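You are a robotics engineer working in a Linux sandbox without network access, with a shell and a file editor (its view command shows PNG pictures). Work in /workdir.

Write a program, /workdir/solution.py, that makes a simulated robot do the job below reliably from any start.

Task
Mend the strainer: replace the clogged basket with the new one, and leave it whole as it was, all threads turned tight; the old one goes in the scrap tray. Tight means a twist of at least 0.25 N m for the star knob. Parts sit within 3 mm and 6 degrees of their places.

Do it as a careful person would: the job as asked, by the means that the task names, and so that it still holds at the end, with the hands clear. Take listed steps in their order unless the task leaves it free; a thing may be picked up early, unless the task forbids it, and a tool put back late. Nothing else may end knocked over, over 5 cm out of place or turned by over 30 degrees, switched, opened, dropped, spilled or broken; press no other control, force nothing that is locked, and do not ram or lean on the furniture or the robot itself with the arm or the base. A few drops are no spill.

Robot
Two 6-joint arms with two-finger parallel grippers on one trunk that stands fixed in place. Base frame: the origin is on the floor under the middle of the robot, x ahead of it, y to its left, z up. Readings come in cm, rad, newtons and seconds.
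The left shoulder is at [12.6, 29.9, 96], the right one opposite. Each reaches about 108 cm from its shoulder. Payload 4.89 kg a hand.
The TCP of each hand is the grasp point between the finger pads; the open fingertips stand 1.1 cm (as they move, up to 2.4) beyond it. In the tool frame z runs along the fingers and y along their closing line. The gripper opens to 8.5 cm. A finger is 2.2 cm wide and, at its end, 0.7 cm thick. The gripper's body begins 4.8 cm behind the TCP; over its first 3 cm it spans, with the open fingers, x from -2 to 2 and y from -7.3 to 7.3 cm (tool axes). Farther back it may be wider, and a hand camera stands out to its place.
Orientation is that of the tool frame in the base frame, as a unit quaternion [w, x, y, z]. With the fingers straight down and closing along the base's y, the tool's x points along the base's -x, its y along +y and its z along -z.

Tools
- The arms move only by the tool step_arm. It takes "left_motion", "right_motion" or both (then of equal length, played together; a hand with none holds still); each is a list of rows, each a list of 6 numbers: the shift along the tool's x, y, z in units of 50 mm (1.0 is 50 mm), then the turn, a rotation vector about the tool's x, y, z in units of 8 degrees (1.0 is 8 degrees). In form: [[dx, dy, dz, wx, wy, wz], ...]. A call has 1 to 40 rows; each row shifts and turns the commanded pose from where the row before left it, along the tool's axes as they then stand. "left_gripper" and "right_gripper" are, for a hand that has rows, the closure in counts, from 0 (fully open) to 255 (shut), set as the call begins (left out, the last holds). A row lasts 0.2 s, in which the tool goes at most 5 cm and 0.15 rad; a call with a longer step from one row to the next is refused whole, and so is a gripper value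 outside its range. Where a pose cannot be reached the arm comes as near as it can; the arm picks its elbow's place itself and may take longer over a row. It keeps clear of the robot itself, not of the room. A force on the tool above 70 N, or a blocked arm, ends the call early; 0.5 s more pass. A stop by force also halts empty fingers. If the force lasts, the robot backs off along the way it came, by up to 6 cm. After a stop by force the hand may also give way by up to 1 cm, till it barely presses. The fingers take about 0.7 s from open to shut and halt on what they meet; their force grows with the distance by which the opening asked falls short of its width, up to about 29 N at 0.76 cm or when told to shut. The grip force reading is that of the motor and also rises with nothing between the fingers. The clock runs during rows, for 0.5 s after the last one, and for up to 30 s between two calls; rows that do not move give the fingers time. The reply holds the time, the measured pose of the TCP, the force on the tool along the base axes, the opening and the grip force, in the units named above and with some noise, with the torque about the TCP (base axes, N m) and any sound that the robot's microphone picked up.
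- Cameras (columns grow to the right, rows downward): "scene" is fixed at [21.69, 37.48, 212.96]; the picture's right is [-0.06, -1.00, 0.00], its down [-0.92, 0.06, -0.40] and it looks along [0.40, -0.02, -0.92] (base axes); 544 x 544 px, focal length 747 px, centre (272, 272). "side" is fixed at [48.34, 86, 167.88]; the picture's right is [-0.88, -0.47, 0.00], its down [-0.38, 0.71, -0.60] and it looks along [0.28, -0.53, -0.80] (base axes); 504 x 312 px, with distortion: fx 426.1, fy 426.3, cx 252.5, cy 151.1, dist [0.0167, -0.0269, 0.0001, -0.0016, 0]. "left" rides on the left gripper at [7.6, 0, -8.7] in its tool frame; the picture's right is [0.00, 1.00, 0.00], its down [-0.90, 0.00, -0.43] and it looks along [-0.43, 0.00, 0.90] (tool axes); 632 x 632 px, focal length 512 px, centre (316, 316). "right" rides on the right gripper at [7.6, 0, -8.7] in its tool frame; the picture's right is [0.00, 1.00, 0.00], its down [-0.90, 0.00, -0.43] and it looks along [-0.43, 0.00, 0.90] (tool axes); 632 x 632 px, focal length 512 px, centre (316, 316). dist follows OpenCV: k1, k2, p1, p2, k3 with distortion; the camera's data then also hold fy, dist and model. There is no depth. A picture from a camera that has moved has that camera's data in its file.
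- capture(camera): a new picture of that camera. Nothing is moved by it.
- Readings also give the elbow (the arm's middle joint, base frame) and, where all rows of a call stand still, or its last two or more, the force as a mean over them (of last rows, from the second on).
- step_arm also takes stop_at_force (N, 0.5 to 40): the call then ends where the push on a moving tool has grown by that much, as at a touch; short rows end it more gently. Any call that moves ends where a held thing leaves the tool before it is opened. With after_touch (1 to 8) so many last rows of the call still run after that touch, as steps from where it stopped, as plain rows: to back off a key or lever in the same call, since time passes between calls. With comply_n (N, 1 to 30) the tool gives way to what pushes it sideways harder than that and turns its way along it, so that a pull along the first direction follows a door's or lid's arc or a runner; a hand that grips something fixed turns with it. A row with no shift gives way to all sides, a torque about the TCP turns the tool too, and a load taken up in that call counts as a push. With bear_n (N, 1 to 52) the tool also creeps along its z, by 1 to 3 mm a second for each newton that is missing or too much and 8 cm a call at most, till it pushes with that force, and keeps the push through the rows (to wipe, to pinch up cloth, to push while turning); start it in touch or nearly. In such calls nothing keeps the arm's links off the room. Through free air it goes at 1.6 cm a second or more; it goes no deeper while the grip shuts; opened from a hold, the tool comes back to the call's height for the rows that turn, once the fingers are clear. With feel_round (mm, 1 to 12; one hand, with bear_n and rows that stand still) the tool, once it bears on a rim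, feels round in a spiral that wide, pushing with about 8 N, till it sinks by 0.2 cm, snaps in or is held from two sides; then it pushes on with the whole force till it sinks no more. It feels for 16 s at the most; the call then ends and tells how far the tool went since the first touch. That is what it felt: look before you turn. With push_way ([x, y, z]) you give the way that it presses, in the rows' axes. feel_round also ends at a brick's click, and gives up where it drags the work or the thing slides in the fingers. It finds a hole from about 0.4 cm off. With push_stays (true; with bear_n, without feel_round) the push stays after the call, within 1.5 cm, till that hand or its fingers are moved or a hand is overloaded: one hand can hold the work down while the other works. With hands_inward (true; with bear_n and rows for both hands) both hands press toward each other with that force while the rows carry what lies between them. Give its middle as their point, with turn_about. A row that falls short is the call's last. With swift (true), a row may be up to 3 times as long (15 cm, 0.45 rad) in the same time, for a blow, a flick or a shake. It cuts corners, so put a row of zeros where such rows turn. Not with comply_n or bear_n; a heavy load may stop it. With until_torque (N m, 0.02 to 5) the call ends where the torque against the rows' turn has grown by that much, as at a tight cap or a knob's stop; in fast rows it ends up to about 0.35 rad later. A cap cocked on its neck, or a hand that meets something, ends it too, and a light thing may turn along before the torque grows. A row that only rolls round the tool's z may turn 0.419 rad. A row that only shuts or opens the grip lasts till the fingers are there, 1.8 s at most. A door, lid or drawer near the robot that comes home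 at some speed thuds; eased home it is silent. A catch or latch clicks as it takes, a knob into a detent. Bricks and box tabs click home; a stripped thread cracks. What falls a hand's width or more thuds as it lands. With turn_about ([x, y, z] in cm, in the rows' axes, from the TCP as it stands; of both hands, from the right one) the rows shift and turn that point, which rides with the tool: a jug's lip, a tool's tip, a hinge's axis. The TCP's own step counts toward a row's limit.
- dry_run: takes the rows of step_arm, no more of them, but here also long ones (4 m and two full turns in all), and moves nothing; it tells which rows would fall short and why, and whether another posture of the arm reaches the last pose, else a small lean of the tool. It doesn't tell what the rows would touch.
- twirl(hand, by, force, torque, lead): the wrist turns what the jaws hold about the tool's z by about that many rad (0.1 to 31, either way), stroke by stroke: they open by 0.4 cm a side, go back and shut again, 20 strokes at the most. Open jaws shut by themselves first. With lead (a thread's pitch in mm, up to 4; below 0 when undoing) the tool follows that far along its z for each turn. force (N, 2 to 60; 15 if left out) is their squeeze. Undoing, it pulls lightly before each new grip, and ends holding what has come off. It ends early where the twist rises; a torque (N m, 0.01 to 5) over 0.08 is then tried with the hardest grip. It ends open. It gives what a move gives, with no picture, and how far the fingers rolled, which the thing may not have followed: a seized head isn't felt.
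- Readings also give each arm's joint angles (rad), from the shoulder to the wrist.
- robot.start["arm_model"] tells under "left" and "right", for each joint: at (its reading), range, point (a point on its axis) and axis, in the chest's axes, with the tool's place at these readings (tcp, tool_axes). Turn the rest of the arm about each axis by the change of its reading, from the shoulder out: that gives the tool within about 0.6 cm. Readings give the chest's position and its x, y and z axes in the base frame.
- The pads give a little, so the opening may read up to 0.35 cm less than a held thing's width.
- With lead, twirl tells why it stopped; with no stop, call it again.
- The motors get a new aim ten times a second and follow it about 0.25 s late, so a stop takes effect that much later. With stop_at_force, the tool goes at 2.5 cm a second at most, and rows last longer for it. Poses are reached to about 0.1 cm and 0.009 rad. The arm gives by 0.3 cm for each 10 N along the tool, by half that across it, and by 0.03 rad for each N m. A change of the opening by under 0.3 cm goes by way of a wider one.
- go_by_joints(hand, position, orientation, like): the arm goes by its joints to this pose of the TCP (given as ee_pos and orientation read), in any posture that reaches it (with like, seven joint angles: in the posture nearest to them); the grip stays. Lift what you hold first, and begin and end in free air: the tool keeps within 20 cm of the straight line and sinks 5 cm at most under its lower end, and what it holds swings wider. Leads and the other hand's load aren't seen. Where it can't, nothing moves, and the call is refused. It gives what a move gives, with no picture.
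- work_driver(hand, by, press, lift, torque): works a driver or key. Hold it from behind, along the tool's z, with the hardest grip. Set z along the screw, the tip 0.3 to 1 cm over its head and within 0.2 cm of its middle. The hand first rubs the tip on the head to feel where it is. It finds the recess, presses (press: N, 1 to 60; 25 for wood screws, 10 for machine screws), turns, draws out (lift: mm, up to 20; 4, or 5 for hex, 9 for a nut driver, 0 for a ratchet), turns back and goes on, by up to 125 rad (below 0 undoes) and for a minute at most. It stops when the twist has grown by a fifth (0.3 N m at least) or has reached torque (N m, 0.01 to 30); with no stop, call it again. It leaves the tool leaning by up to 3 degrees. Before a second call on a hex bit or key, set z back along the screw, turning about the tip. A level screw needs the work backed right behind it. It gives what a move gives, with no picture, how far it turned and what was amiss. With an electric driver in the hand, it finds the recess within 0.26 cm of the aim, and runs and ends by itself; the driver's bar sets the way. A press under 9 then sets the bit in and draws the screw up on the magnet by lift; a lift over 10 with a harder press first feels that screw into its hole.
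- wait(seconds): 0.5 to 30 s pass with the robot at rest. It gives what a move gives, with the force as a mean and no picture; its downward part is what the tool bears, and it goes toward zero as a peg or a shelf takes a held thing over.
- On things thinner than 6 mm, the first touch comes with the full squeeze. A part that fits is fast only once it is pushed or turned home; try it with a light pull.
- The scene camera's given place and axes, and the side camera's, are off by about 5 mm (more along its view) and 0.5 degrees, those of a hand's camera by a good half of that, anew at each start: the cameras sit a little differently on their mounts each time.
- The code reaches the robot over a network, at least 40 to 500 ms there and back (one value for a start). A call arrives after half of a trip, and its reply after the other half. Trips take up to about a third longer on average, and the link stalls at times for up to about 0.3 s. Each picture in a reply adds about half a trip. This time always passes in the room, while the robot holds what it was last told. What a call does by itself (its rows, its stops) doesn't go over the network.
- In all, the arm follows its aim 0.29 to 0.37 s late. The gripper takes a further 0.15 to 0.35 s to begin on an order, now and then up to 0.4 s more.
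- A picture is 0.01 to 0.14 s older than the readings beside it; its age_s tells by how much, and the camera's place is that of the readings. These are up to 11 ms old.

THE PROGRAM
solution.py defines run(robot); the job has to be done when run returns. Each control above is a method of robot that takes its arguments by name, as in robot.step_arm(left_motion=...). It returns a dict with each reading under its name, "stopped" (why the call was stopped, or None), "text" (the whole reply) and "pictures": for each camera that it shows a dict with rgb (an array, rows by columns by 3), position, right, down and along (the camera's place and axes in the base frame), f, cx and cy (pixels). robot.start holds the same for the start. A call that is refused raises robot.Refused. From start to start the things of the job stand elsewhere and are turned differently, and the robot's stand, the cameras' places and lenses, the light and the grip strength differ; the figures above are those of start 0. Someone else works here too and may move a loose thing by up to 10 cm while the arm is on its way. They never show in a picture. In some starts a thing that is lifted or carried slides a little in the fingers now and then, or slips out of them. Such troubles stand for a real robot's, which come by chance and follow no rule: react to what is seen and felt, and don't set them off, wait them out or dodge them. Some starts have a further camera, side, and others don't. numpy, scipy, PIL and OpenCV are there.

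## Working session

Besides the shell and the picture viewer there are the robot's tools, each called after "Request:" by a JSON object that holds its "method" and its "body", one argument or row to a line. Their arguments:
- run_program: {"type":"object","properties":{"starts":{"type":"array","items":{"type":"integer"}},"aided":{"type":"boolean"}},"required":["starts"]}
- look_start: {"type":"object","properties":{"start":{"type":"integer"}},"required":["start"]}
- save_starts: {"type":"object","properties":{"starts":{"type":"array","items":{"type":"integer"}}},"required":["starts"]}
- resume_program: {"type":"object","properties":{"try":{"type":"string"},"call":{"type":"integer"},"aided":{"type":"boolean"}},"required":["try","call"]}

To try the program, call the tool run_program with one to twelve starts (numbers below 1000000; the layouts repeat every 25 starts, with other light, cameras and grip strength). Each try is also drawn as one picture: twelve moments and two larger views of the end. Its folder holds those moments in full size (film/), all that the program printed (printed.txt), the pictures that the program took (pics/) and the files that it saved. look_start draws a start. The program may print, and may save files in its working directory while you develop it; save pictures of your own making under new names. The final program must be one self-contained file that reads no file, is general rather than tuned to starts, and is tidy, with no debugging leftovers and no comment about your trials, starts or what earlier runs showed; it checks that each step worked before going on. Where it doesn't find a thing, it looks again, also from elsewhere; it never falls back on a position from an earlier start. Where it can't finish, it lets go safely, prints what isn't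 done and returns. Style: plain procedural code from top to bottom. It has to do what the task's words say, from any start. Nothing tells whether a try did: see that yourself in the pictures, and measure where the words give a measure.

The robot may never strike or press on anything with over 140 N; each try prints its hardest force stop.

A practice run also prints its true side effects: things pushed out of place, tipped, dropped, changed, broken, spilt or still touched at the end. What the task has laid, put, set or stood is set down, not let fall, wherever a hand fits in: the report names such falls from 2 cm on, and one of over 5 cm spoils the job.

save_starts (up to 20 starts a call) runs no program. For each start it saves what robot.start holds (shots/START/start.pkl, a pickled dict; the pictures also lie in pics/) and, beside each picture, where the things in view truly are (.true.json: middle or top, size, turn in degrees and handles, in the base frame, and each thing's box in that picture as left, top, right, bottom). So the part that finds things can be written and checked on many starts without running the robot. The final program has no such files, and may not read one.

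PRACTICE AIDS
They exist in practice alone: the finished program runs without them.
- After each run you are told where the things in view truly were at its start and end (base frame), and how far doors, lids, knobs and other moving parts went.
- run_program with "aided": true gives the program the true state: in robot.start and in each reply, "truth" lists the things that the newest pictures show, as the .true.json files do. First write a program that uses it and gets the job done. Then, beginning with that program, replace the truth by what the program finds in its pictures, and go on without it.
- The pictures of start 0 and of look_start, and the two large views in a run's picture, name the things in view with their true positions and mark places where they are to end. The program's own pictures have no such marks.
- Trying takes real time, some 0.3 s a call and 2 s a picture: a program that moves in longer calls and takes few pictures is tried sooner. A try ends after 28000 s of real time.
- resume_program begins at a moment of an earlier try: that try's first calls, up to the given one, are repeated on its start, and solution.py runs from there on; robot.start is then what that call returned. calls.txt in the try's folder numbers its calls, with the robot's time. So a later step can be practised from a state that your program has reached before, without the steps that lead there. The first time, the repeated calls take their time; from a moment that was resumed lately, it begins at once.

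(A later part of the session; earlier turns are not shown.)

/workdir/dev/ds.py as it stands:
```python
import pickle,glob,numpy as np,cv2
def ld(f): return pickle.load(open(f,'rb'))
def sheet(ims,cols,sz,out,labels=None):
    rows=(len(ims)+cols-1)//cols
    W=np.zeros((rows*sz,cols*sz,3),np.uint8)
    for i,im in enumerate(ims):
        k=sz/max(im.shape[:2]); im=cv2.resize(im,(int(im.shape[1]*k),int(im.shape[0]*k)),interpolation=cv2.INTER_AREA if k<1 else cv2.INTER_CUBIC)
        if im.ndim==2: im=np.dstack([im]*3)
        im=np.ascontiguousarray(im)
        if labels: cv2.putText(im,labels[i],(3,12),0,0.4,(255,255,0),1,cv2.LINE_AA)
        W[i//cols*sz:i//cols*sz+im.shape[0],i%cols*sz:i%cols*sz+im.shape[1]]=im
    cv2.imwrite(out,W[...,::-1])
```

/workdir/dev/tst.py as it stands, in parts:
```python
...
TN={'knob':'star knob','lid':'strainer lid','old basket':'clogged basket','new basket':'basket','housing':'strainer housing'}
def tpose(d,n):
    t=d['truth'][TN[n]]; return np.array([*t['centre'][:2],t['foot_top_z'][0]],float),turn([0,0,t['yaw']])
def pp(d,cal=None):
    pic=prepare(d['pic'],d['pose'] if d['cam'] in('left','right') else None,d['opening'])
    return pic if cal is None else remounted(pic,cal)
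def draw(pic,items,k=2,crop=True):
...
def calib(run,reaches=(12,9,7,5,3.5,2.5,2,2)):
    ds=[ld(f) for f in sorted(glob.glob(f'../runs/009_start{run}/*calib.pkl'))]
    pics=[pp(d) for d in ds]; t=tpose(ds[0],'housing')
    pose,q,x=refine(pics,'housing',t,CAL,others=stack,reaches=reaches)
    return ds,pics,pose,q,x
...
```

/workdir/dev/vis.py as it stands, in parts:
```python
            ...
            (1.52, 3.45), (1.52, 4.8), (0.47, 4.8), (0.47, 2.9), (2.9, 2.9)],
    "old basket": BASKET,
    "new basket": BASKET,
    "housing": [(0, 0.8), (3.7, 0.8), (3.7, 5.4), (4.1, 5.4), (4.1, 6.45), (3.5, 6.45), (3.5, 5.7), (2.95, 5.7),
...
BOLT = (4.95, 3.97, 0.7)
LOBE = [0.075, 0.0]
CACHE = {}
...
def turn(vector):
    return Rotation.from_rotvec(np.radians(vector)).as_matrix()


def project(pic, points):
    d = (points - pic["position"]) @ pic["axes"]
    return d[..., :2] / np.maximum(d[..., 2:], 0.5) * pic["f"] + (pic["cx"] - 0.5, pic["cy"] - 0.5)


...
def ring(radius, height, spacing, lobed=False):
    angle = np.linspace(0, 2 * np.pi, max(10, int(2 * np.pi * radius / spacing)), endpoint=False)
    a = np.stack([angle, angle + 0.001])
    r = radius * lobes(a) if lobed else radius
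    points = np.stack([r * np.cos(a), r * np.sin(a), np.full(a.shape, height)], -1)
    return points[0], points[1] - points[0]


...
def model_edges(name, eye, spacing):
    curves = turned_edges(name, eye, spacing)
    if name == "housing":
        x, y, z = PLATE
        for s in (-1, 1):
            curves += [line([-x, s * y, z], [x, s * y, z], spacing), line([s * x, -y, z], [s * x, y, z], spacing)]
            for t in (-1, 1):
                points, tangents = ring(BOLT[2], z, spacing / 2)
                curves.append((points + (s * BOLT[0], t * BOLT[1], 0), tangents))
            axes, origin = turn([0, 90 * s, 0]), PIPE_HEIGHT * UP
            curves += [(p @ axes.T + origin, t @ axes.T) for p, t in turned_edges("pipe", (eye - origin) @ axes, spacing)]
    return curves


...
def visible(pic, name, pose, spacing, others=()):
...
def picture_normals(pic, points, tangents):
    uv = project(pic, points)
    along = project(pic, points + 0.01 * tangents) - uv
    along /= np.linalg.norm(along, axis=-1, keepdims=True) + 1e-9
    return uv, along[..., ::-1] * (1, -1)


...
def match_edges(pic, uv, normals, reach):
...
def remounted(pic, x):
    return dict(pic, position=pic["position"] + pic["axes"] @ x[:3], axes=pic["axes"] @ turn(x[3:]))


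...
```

View /tmp/v/a.png

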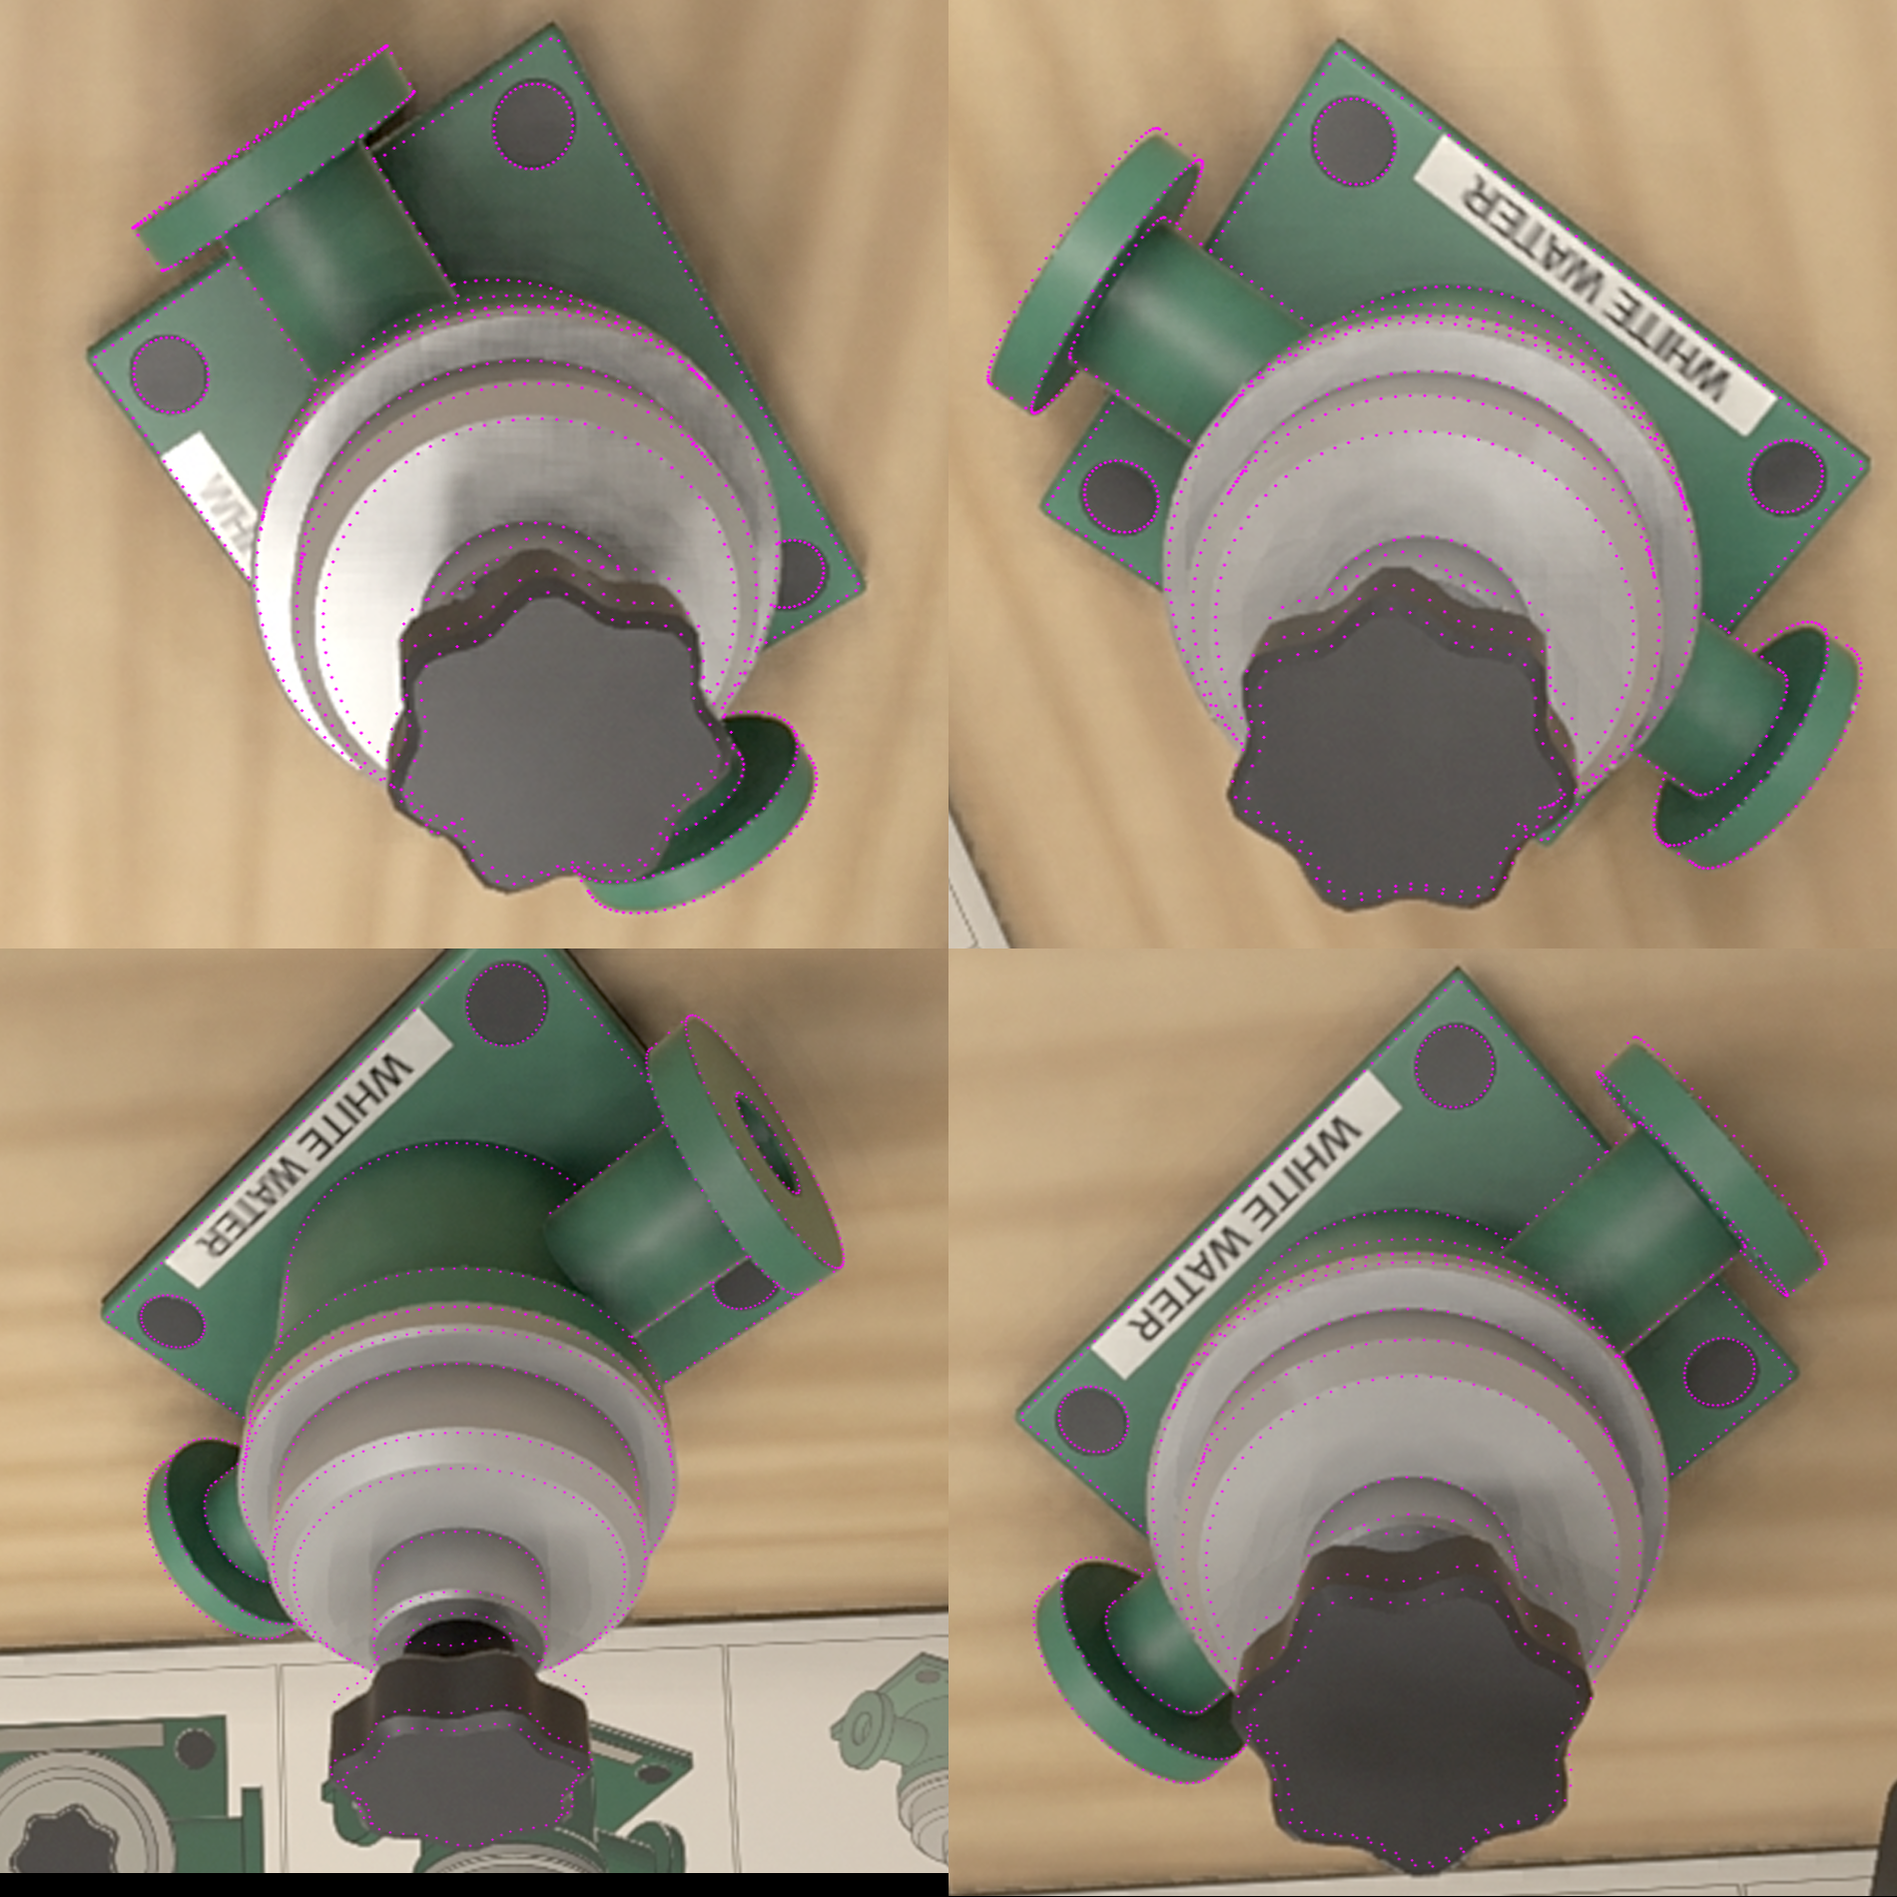

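```bash
cd /workdir/dev; cat > geo.py <<'E'
from tst import *
import vis,time
G=dict(px=6.15,py=5.2,pz=.75,bx=4.95,by=3.97,br=.7,ph=3.3,pr=1.4,fr=2.42,f0=6.7,f1=7.5,pi=1.0,
 hb=3.7,h1=5.4,hr=4.1,h2=6.45,hc=3.5,h3=5.7,hi=2.95,sr=.38,
 ls=3.35,l1=.75,lf=4.1,l2=1.35,ld=3.45,l3=3.05,lc=3.1,l4=3.45,lb=1.55,l5=4.7,lt=1.42,lh=.47,
 k1=1.7,kr=2.03,k2=2.7,kt=1.85,k3=2.9,lo1=.06,lo2=0.0,
 bb=2.6,b1=5.7,bo=2.65,bi=2.45,bh=.85,b0=.2)
def setg(g):
    O=vis.OUTLINE; g=type('g',(),g)
    O['housing']=[(0,.8),(g.hb,.8),(g.hb,g.h1),(g.hr,g.h1),(g.hr,g.h2),(g.hc,g.h2),(g.hc,g.h3),(g.hi,g.h3),(g.hi,1.3),(g.sr,1.3),(g.sr,11.7),(0,11.7)]
    O['pipe']=[(g.pi,3.3),(g.pr,3.3),(g.pr,g.f0),(g.fr,g.f0),(g.fr,g.f1),(g.pi,g.f1)]
    vis.PIPE_HEIGHT=g.ph; vis.PLATE=(g.px,g.py,g.pz); vis.BOLT=(g.bx,g.by,g.br)
    O['lid']=[(2.9,0),(g.ls,0),(g.ls,g.l1),(g.lf,g.l1),(g.lf,g.l2),(g.ld,g.l2),(g.ld,g.l3),(g.lc,g.l4),(g.lb,g.l4),(g.lb,g.l5),(g.lt,4.8),(g.lh,4.8),(g.lh,2.9),(2.9,2.9)]
    O['knob']=[(0.4,0),(.95,0),(.95,g.k1),(g.kr,g.k1),(g.kr,g.k2),(g.kt,g.k3),(0,g.k3),(0,2.),(.4,2.)]
    vis.LOBE[:]=g.lo1,g.lo2
    O['old basket']=O['new basket']=[(g.bh,0),(g.bb,0),(g.bb,g.b1),(g.bo,g.b1),(g.bo,6.9),(g.bi,6.9),(g.bi,g.b0),(g.bh,g.b0)]
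_ring,_line=vis.ring,vis.line
vis.ring=lambda r,h,s,lobed=False:_ring(r,h,2*np.pi*r/(48.5 if r<1 else 96.5),lobed)
vis.line=lambda a,b,s:_line(a,b,np.linalg.norm(np.subtract(a,b))/(40.5 if np.linalg.norm(np.subtract(a,b))>8 else 12.5))
def allpts(n,eye):
    c=vis.model_edges(n,eye,.2); return np.concatenate([k[0] for k in c])
# observations: (run, pic, name, posekey, others)
obs=[];P={};C={}
setg(G)
for run in (1,8,9,15):
    ds,pics,pose,q,x=calib(run); C[run]=x[7:].copy()
    P[run,'h']=[np.array([*pose[0][:2],74.]),np.degrees(np.arctan2(pose[1][1,0],pose[1][0,0]))]
    for f in sorted(glob.glob(f'../runs/009_start{run}/*.pkl')):
        d=ld(f); tag=d['tag']
        if d['cam']=='scene' or not any(k in tag for k in('calib','hover','near','around','after')): continue
        pic=pp(d); H=tpose(d,'housing')[0]
        here=[n for n in TN if TN[n] in d['truth']]
        for n in here:
            t=d['truth'][TN[n]]; p,R=tpose(d,n)
            if t['tilt']>0: continue
            on=np.linalg.norm(p[:2]-H[:2])<1
            if n=='housing' and not(np.linalg.norm(d['pose'][0][:2]-H[:2])<8): continue
            if n!='housing' and not (n.split()[-1] in tag or tag=='calib'): continue
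            if 'basket' in n and (tag=='calib' or ('clogged' in tag)!=(n=='old basket')): continue
            key=(run,'h') if n=='housing' else (run,n,tuple(p))
            if key not in P: P[key]=[p.copy(),t['yaw']]
            oth=[(m,tpose(d,m)) for m in here if m!=n and np.linalg.norm(tpose(d,m)[0][:2]-p[:2])<1]
            obs.append((run,pic,n,key,oth))
print(len(obs),len(P))
gk=list(G); pk=list(P); ck=list(C)
v=np.r_[[G[k] for k in gk],np.concatenate([C[k] for k in ck]),np.concatenate([[*P[k][0][:2],P[k][1]] for k in pk])]
v0=v.copy(); sig=np.r_[[.1]*len(gk),[.4,.4,.4,.5,.5,.5]*len(ck),[.15,.15,3]*len(pk)]
ng=len(gk); v0[ng:ng+6*len(ck)]=0
def state(v,o):
    run,pic,n,key,oth=o; i=ng+6*ck.index(run); j=ng+6*len(ck)+3*pk.index(key)
    return remounted(pic,v[i:i+6]),(np.array([v[j],v[j+1],P[key][0][2]]),turn([0,0,v[j+2]])),list(range(i,i+6))+list(range(j,j+3))
USE={'housing':gk[:20],'lid':gk[20:32],'knob':gk[32:39],'old basket':gk[39:],'new basket':gk[39:]}
for reach in (6,5,4,3,3,2.5,2.5,2,2):
    A=np.diag(1/sig**2); b=(v-v0)/sig**2; Q={}
    for o in obs:
        setg(dict(zip(gk,v))); n=o[2]
        pic,(p,R),idx=state(v,o); eye=(pic['position']-p)@R
        pts,tn,ids=visible(pic,n,(p,R),.2,o[4])
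        if len(pts)<20: continue
        al=allpts(n,eye); from scipy.spatial import cKDTree; sel=cKDTree(al).query(pts)[1]
        uv,nr=picture_normals(pic,p+pts@R.T,tn@R.T); off,s=match_edges(pic,uv,nr,reach); tg=uv+off[:,None]*nr
        def res(v,geo):
            pic,(p,R),_=state(v,o); q=pts
            if geo: setg(dict(zip(gk,v))); q=allpts(n,eye); q=q[sel] if len(q)==len(al) else pts
            return ((project(pic,p+q@R.T)-tg)*nr).sum(1)
        e=-off; idx=[gk.index(k) for k in USE[n]]+idx
        J=np.column_stack([(res(v+1e-3*(np.arange(len(v))==i),i<ng)-e)/1e-3 for i in idx]); J[abs(J)>500]=0
        w=.1*s/(1+(e/(.3*reach))**2)
        A[np.ix_(idx,idx)]+=J.T@(w[:,None]*J); b[idx]+=J.T@(w*e); Q.setdefault(n,[]).append((s*np.exp(-(e/1.2)**2)).mean())
    v-=np.linalg.solve(A,b); setg(dict(zip(gk,v))); vis.CACHE.clear()
    print(reach,{k:round(np.mean(q),2) for k,q in Q.items()})
print({k:round(x,3) for k,x in zip(gk,v)}); print(v[ng:ng+6*len(ck)].reshape(-1,6).round(2))
for j,k in enumerate(pk): print(k[:2],(v-v0)[ng+6*len(ck)+3*j:][:3].round(2),end='; ')
ims=[]
for n in('housing','lid','knob','new basket'):
    oo=sorted([o for o in obs if o[2]==n],key=lambda o:np.linalg.norm(o[1]['position']-P[o[3]][0]))
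    for o in oo[:6:2]+oo[9:10]:
        pic,pose,_=state(v,o); ims.append(draw(pic,[(n,pose)],3))
sheet(ims,4,490,'/tmp/v/a.png')
E
time python geo.py
```

```text
161 34
6 {'knob': np.float64(0.29), 'lid': np.float64(0.29), 'housing': np.float64(0.52), 'old basket': np.float64(0.27), 'new basket': np.float64(0.29)}
5 {'knob': np.float64(0.46), 'lid': np.float64(0.45), 'housing': np.float64(0.64), 'old basket': np.float64(0.33), 'new basket': np.float64(0.37)}
4 {'knob': np.float64(0.59), 'lid': np.float64(0.54), 'housing': np.float64(0.68), 'old basket': np.float64(0.43), 'new basket': np.float64(0.49)}
3 {'knob': np.float64(0.68), 'lid': np.float64(0.59), 'housing': np.float64(0.71), 'old basket': np.float64(0.54), 'new basket': np.float64(0.59)}
3 {'knob': np.float64(0.71), 'lid': np.float64(0.63), 'housing': np.float64(0.73), 'old basket': np.float64(0.59), 'new basket': np.float64(0.62)}
2.5 {'knob': np.float64(0.73), 'lid': np.float64(0.65), 'housing': np.float64(0.74), 'old basket': np.float64(0.62), 'new basket': np.float64(0.64)}
2.5 {'knob': np.float64(0.74), 'lid': np.float64(0.66), 'housing': np.float64(0.75), 'old basket': np.float64(0.65), 'new basket': np.float64(0.66)}
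2 {'knob': np.float64(0.75), 'lid': np.float64(0.67), 'housing': np.float64(0.76), 'old basket': np.float64(0.67), 'new basket': np.float64(0.67)}
2 {'knob': np.float64(0.75), 'lid': np.float64(0.68), 'housing': np.float64(0.76), 'old basket': np.float64(0.68), 'new basket': np.float64(0.67)}
{'px': np.float64(6.16), 'py': np.float64(5.094), 'pz': np.float64(0.767), 'bx': np.float64(5.001), 'by': np.float64(4.001), 'br': np.float64(0.741), 'ph': np.float64(3.251), 'pr': np.float64(1.413), 'fr': np.float64(2.455), 'f0': np.float64(6.713), 'f1': np.float64(7.49), 'pi': np.float64(0.952), 'hb': np.float64(3.808), 'h1': np.float64(6.175), 'hr': np.float64(4.177), 'h2': np.float64(6.32), 'hc': np.float64(3.586), 'h3': np.float64(5.492), 'hi': np.float64(2.983), 'sr': np.float64(0.396), 'ls': np.float64(3.35), 'l1': np.float64(0.612), 'lf': np.float64(4.191), 'l2': np.float64(1.266), 'ld': np.float64(3.497), 'l3': np.float64(2.891), 'lc': np.float64(3.103), 'l4': np.float64(3.299), 'lb': np.float64(1.591), 'l5': np.float64(4.677), 'lt': np.float64(1.503), 'lh': np.float64(0.452), 'k1': np.float64(1.606), 'kr': np.float64(2.008), 'k2': np.float64(2.676), 'kt': np.float64(1.846), 'k3': np.float64(2.912), 'lo1': np.float64(0.077), 'lo2': np.float64(0.001), 'bb': np.float64(2.685), 'b1': np.float64(5.695), 'bo': np.float64(2.718), 'bi': np.float64(2.438), 'bh': np.float64(0.907), 'b0': np.float64(0.327)}
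[[-0.21 -0.08 -0.28 -0.14 -0.26  0.01]
 [-0.13  0.01 -0.31  0.42 -0.14  0.17]
 [ 0.36  0.18 -0.22 -0.08 -0.    0.3 ]
 [ 0.17  0.08 -0.05  0.14 -0.28 -0.04]]
(1, 'h') [ 0.   -0.01  0.11]; (1, 'knob') [ 0.14 -0.06  0.2 ]; (1, 'lid') [ 0.14 -0.07  0.06]; (1, 'knob') [ 0.08 -0.06  0.05]; (8, 'h') [-0.    0.02 -0.07]; (8, 'knob') [ 0.16  0.08 -0.14]; (8, 'lid') [0.17 0.08 0.06]; (8, 'knob') [ 0.09 -0.    0.08]; (8, 'lid') [ 0.14 -0.02 -0.08]; (8, 'old basket') [0.11 0.08 0.02]; (8, 'old basket') [ 0.06  0.07 -0.  ]; (8, 'new basket') [ 0.07  0.05 -0.04]; (8, 'new basket') [ 0.06  0.04 -0.01]; (8, 'lid') [0.08 0.   0.02]; (9, 'h') [ 0.    0.   -0.63]; (9, 'knob') [-0.04  0.02  0.27]; (9, 'lid') [-0.03  0.03  0.05]; (9, 'knob') [-0.14  0.06  0.08]; (9, 'lid') [-0.06  0.07 -0.03]; (9, 'old basket') [-0.07  0.03  0.02]; (9, 'old basket') [-0.1   0.01 -0.  ]; (9, 'new basket') [-0.13  0.01 -0.01]; (9, 'new basket') [-0.1   0.07 -0.  ]; (9, 'lid') [ 0.13  0.   -0.  ]; (9, 'lid') [-0.1   0.06 -0.05]; (15, 'h') [-0.    0.01 -0.27]; (15, 'knob') [-0.01  0.07 -0.45]; (15, 'lid') [-0.01  0.07 -0.01]; (15, 'knob') [0.03 0.08 0.19]; (15, 'lid') [ 0.01  0.06 -0.05]; (15, 'old basket') [-0.05  0.08  0.01]; (15, 'old basket') [-0.02  0.06  0.  ]; (15, 'new basket') [-0.02  0.14 -0.03]; (15, 'new basket') [-0.09  0.07 -0.  ]; 
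real	0m37.196s
user	0m35.835s
sys	0m1.612s
```

View /tmp/v/a.png

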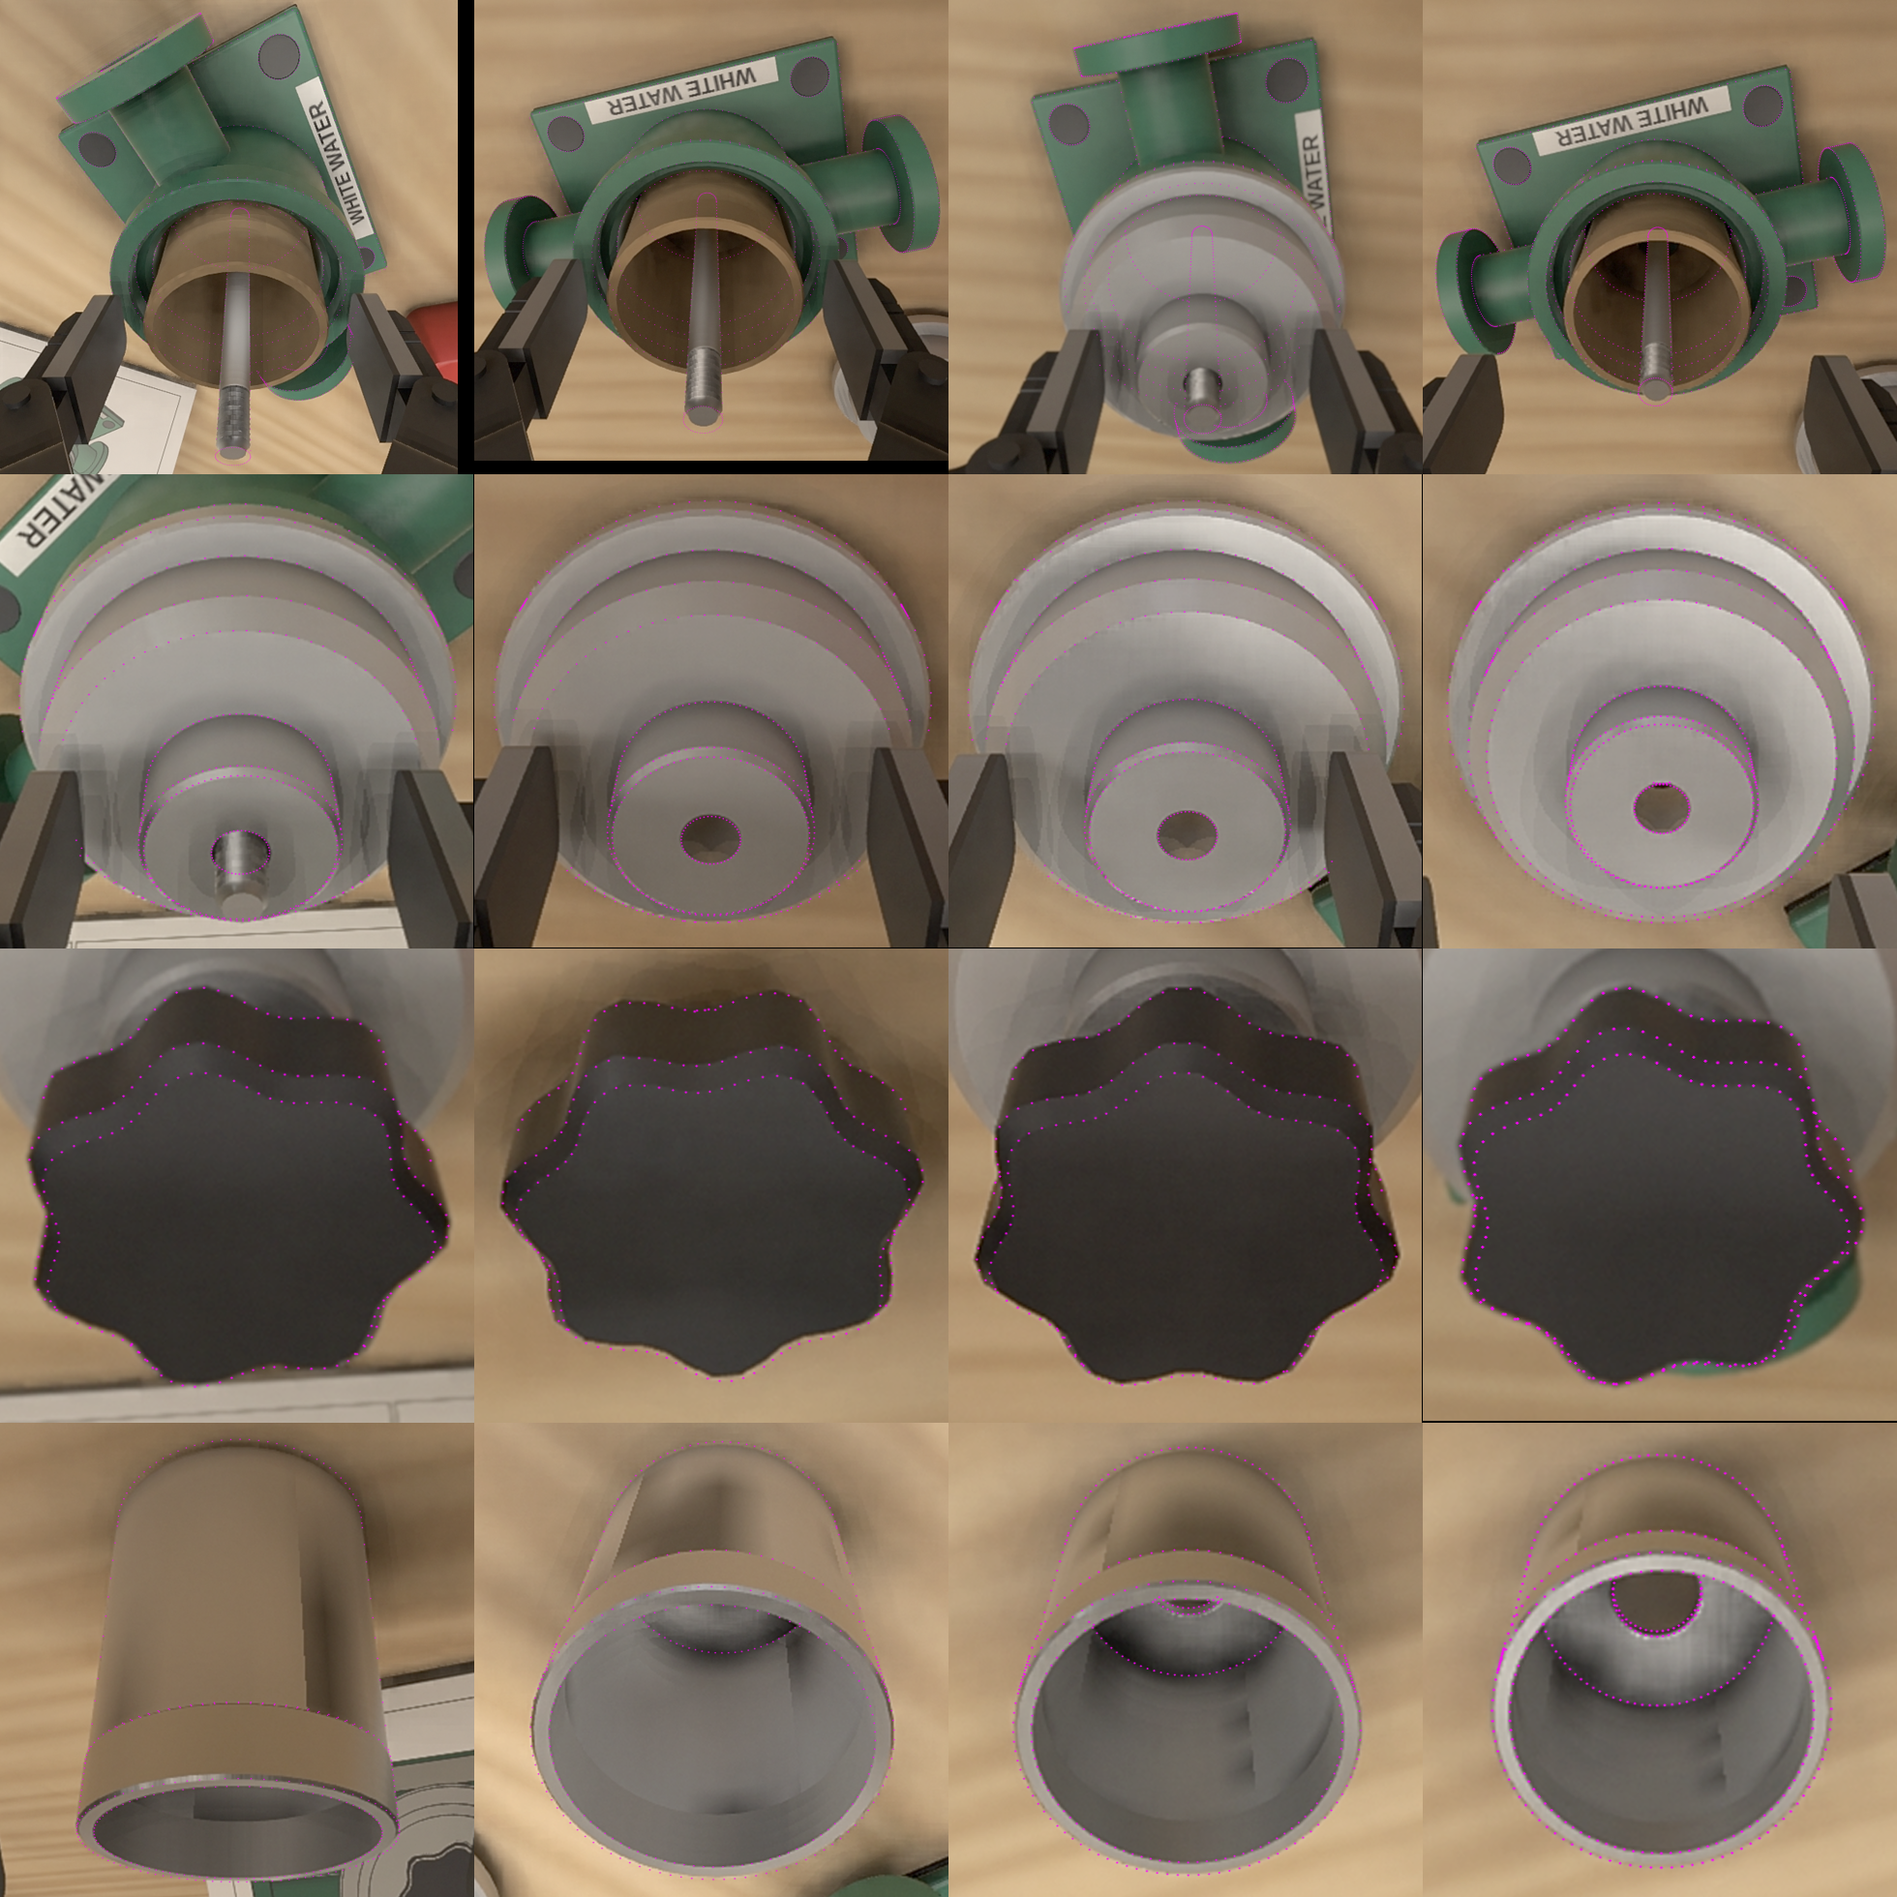

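```bash
cd /workdir/dev; python - <<'E'
s=open('geo.py').read()
a=s.index('G=dict('); b=s.index('_ring,_line')
s=s[:a]+'''G=dict(px=6.2,py=5.2,pz=.7,bx=5,by=4,br=.75,ph=3.25,pr=1.4,fr=2.45,f0=6.7,f1=7.5,pi=.95,
 hb=3.8,h1=5.3,hr=4.2,h2=6.3,hc=3.6,h3=5.5,hi=3.0,sr=.4,ht=4.1,h4=6.2,s1=11.5,s2=11.6,st=.3,
 ls=3.4,l1=.6,lf=4.2,l2=1.27,ld=3.5,l3=2.9,lc=3.1,l4=3.3,lb=1.6,l5=4.7,lt=1.5,lh=.45,
 k1=1.6,kr=2.0,k2=2.68,kt=1.85,k3=2.9,lo1=.077,lo2=0.0,
 bb=2.65,b1=5.7,bo=2.7,bi=2.44,bh=.9,b0=.3,b2=6.83,bt=2.64,bw=2.5)
def setg(g):
    O=vis.OUTLINE; g=type('g',(),g)
    O['housing']=[(0,.8),(g.hb,.8),(g.hb,g.h1),(g.hr,g.h1),(g.hr,g.h4),(g.ht,g.h2),(g.hc,g.h2),(g.hc,g.h3),(g.hi,g.h3),(g.hi,1.3),(g.sr,1.3),(g.sr,g.s1),(g.st,g.s2),(0,g.s2)]
    O['pipe']=[(g.pi,3.3),(g.pr,3.3),(g.pr,g.f0),(g.fr,g.f0),(g.fr,g.f1),(g.pi,g.f1)]
    vis.PIPE_HEIGHT=g.ph; vis.PLATE=(g.px,g.py,g.pz); vis.BOLT=(g.bx,g.by,g.br)
    O['lid']=[(2.9,0),(g.ls,0),(g.ls,g.l1),(g.lf,g.l1),(g.lf,g.l2),(g.ld,g.l2),(g.ld,g.l3),(g.lc,g.l4),(g.lb,g.l4),(g.lb,g.l5),(g.lt,4.8),(g.lh,4.8),(g.lh,2.9),(2.9,2.9)]
    O['knob']=[(0.4,0),(.95,0),(.95,g.k1),(g.kr,g.k1),(g.kr,g.k2),(g.kt,g.k3),(0,g.k3),(0,2.),(.4,2.)]
    vis.LOBE[:]=g.lo1,g.lo2
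    O['old basket']=O['new basket']=[(g.bh,0),(g.bb,0),(g.bb,g.b1),(g.bo,g.b1),(g.bo,g.b2),(g.bt,6.9),(g.bi,6.9),(g.bi,g.b1),(g.bw,g.b1),(g.bw,g.b0),(g.bh,g.b0)]
'''+s[b:]
s=s.replace("gk[:20],'lid':gk[20:32],'knob':gk[32:39],'old basket':gk[39:],'new basket':gk[39:]","gk[:25],'lid':gk[25:37],'knob':gk[37:44],'old basket':gk[44:],'new basket':gk[44:]")
s=s.replace("(6,5,4,3,3,2.5,2.5,2,2)","(6,5,4,3,3,2.5,2.5,2,2,2,2,1.5,1.5,1.5)").replace("round(x,3) for","float(round(x,3)) for")
s=s.replace("Q={}","Q={};ST={}").replace("        w=.1*s","        for i in set(ids): ST.setdefault((n,i),[]).extend((s*np.exp(-(e/1.2)**2))[ids==i])\n        w=.1*s")
s+="\nprint([(k[0][:5],int(k[1]),len(x),float(round(np.mean(x),2))) for k,x in sorted(ST.items())])"
open('geo.py','w').write(s)
s=open('vis.py').read().replace("ring(BOLT[2], z, spacing / 2)","ring(BOLT[2], 0.82, spacing / 2)")
open('vis.py','w').write(s)
E
python geo.py | tail -9
```

```text
1.5 {'knob': np.float64(0.76), 'lid': np.float64(0.68), 'housing': np.float64(0.76), 'old basket': np.float64(0.61), 'new basket': np.float64(0.69)}
1.5 {'knob': np.float64(0.76), 'lid': np.float64(0.68), 'housing': np.float64(0.76), 'old basket': np.float64(0.61), 'new basket': np.float64(0.69)}
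1.5 {'knob': np.float64(0.76), 'lid': np.float64(0.68), 'housing': np.float64(0.76), 'old basket': np.float64(0.61), 'new basket': np.float64(0.69)}
{'px': 6.177, 'py': 5.109, 'pz': 0.706, 'bx': 4.997, 'by': 3.998, 'br': 0.739, 'ph': 3.271, 'pr': 1.415, 'fr': 2.454, 'f0': 6.711, 'f1': 7.487, 'pi': 0.936, 'hb': 3.804, 'h1': 5.339, 'hr': 4.192, 'h2': 6.331, 'hc': 3.587, 'h3': 5.399, 'hi': 3.007, 'sr': 0.396, 'ht': 4.187, 'h4': 6.297, 's1': 11.504, 's2': 11.64, 'st': 0.294, 'ls': 3.4, 'l1': 0.646, 'lf': 4.204, 'l2': 1.232, 'ld': 3.496, 'l3': 2.894, 'lc': 3.103, 'l4': 3.308, 'lb': 1.594, 'l5': 4.689, 'lt': 1.501, 'lh': 0.452, 'k1': 1.622, 'kr': 2.007, 'k2': 2.695, 'kt': 1.841, 'k3': 2.917, 'lo1': 0.077, 'lo2': 0.001, 'bb': 2.69, 'b1': 5.704, 'bo': 2.734, 'bi': 2.441, 'bh': 0.905, 'b0': 0.29, 'b2': 6.831, 'bt': 2.704, 'bw': 2.452}
[[-0.21 -0.08 -0.3  -0.15 -0.26  0.01]
 [-0.12  0.02 -0.32  0.43 -0.15  0.21]
 [ 0.36  0.18 -0.23 -0.09 -0.01  0.32]
 [ 0.17  0.09 -0.06  0.13 -0.28 -0.04]]
(1, 'h') [ 0.   -0.   -0.15]; (1, 'knob') [ 0.14 -0.06  0.19]; (1, 'lid') [ 0.15 -0.07  0.05]; (1, 'knob') [ 0.08 -0.05  0.05]; (8, 'h') [-0.01 -0.   -0.17]; (8, 'knob') [ 0.16  0.08 -0.19]; (8, 'lid') [0.17 0.08 0.03]; (8, 'knob') [ 0.1  -0.   -0.02]; (8, 'lid') [ 0.14 -0.02 -0.05]; (8, 'old basket') [0.13 0.08 0.02]; (8, 'old basket') [0.07 0.08 0.  ]; (8, 'new basket') [ 0.09  0.05 -0.04]; (8, 'new basket') [0.07 0.04 0.  ]; (8, 'lid') [0.09 0.   0.02]; (9, 'h') [ 0.   -0.   -0.24]; (9, 'knob') [-0.04  0.02  0.24]; (9, 'lid') [-0.03  0.03  0.03]; (9, 'knob') [-0.15  0.06  0.05]; (9, 'lid') [-0.06  0.07 -0.02]; (9, 'old basket') [-0.05  0.02  0.02]; (9, 'old basket') [-0.09  0.01 -0.  ]; (9, 'new basket') [-0.11  0.01 -0.02]; (9, 'new basket') [-0.09  0.07  0.  ]; (9, 'lid') [0.01 0.03 0.  ];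 (9, 'lid') [-0.09  0.06 -0.02]; (15, 'h') [-0.    0.01 -0.22]; (15, 'knob') [-0.01  0.07 -0.46]; (15, 'lid') [-0.01  0.07 -0.01]; (15, 'knob') [0.03 0.09 0.17]; (15, 'lid') [ 0.02  0.06 -0.03]; (15, 'old basket') [-0.04  0.08  0.01]; (15, 'old basket') [-0.01  0.06  0.  ]; (15, 'new basket') [-0.01  0.14 -0.02]; (15, 'new basket') [-0.07  0.07 -0.01]; [('housi', 0, 1061, 0.77), ('housi', 1, 19, 0.91), ('housi', 2, 33, 0.82), ('housi', 4, 1476, 0.52), ('housi', 5, 475, 0.66), ('housi', 6, 343, 0.74), ('housi', 7, 1771, 0.71), ('housi', 8, 1694, 0.7), ('housi', 9, 817, 0.8), ('housi', 10, 322, 0.55), ('housi', 11, 590, 0.81), ('housi', 12, 78, 0.63), ('housi', 13, 92, 0.73), ('housi', 14, 496, 0.74), ('housi', 15, 509, 0.75), ('housi', 16, 1248, 0.53), ('housi', 17, 1296, 0.69), ('housi', 18, 1859, 0.61), ('housi', 19, 1004, 0.84), ('housi', 20, 1922, 0.89), ('housi', 21, 1264, 0.85), ('housi', 24, 341, 0.74), ('housi', 25, 297, 0.77), ('housi', 26, 1905, 0.58), ('housi', 27, 3145, 0.83), ('housi', 28, 552, 0.81), ('housi', 29, 508, 0.85), ('housi', 30, 2374, 0.86), ('housi', 31, 192, 0.65), ('housi', 32, 816, 0.69), ('housi', 33, 1114, 0.72), ('housi', 34, 2300, 0.91), ('housi', 35, 1259, 0.91), ('housi', 38, 333, 0.67), ('housi', 39, 395, 0.76), ('housi', 40, 1808, 0.73), ('housi', 41, 3206, 0.83), ('housi', 42, 546, 0.85), ('housi', 43, 564, 0.83), ('housi', 44, 2685, 0.83), ('housi', 45, 528, 0.73), ('knob', 1, 106, 0.73), ('knob', 2, 9, 0.72), ('knob', 3, 10, 0.72), ('knob', 5, 1566, 0.84), ('knob', 6, 3276, 0.82), ('knob', 7, 3552, 0.69), ('lid', 5, 1701, 0.64), ('lid', 6, 588, 0.7), ('lid', 7, 588, 0.78), ('lid', 8, 3441, 0.59), ('lid', 9, 1786, 0.74), ('lid', 10, 588, 0.7), ('lid', 11, 588, 0.63), ('lid', 12, 4042, 0.69), ('lid', 13, 4014, 0.74), ('lid', 14, 2085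, 0.81), ('lid', 15, 444, 0.57), ('lid', 16, 421, 0.49), ('lid', 17, 3391, 0.58), ('lid', 18, 3216, 0.66), ('lid', 19, 1026, 0.8), ('lid', 20, 109, 0.54), ('new b', 0, 125, 0.57), ('new b', 1, 362, 0.52), ('new b', 2, 118, 0.6), ('new b', 3, 117, 0.66), ('new b', 4, 17, 0.69), ('new b', 5, 481, 0.66), ('new b', 6, 144, 0.66), ('new b', 7, 144, 0.7), ('new b', 8, 1028, 0.76), ('new b', 9, 1147, 0.62), ('new b', 10, 1147, 0.88), ('new b', 11, 596, 0.6), ('new b', 12, 592, 0.59), ('new b', 13, 309, 0.65), ('new b', 14, 167, 0.83), ('old b', 0, 151, 0.6), ('old b', 1, 149, 0.68), ('old b', 2, 100, 0.79), ('old b', 3, 108, 0.77), ('old b', 5, 471, 0.41), ('old b', 6, 144, 0.87), ('old b', 7, 144, 0.84), ('old b', 8, 1061, 0.84), ('old b', 9, 1116, 0.55), ('old b', 10, 1113, 0.89), ('old b', 11, 591, 0.17), ('old b', 12, 580, 0.17), ('old b', 13, 343, 0.67), ('old b', 14, 194, 0.81)]
```

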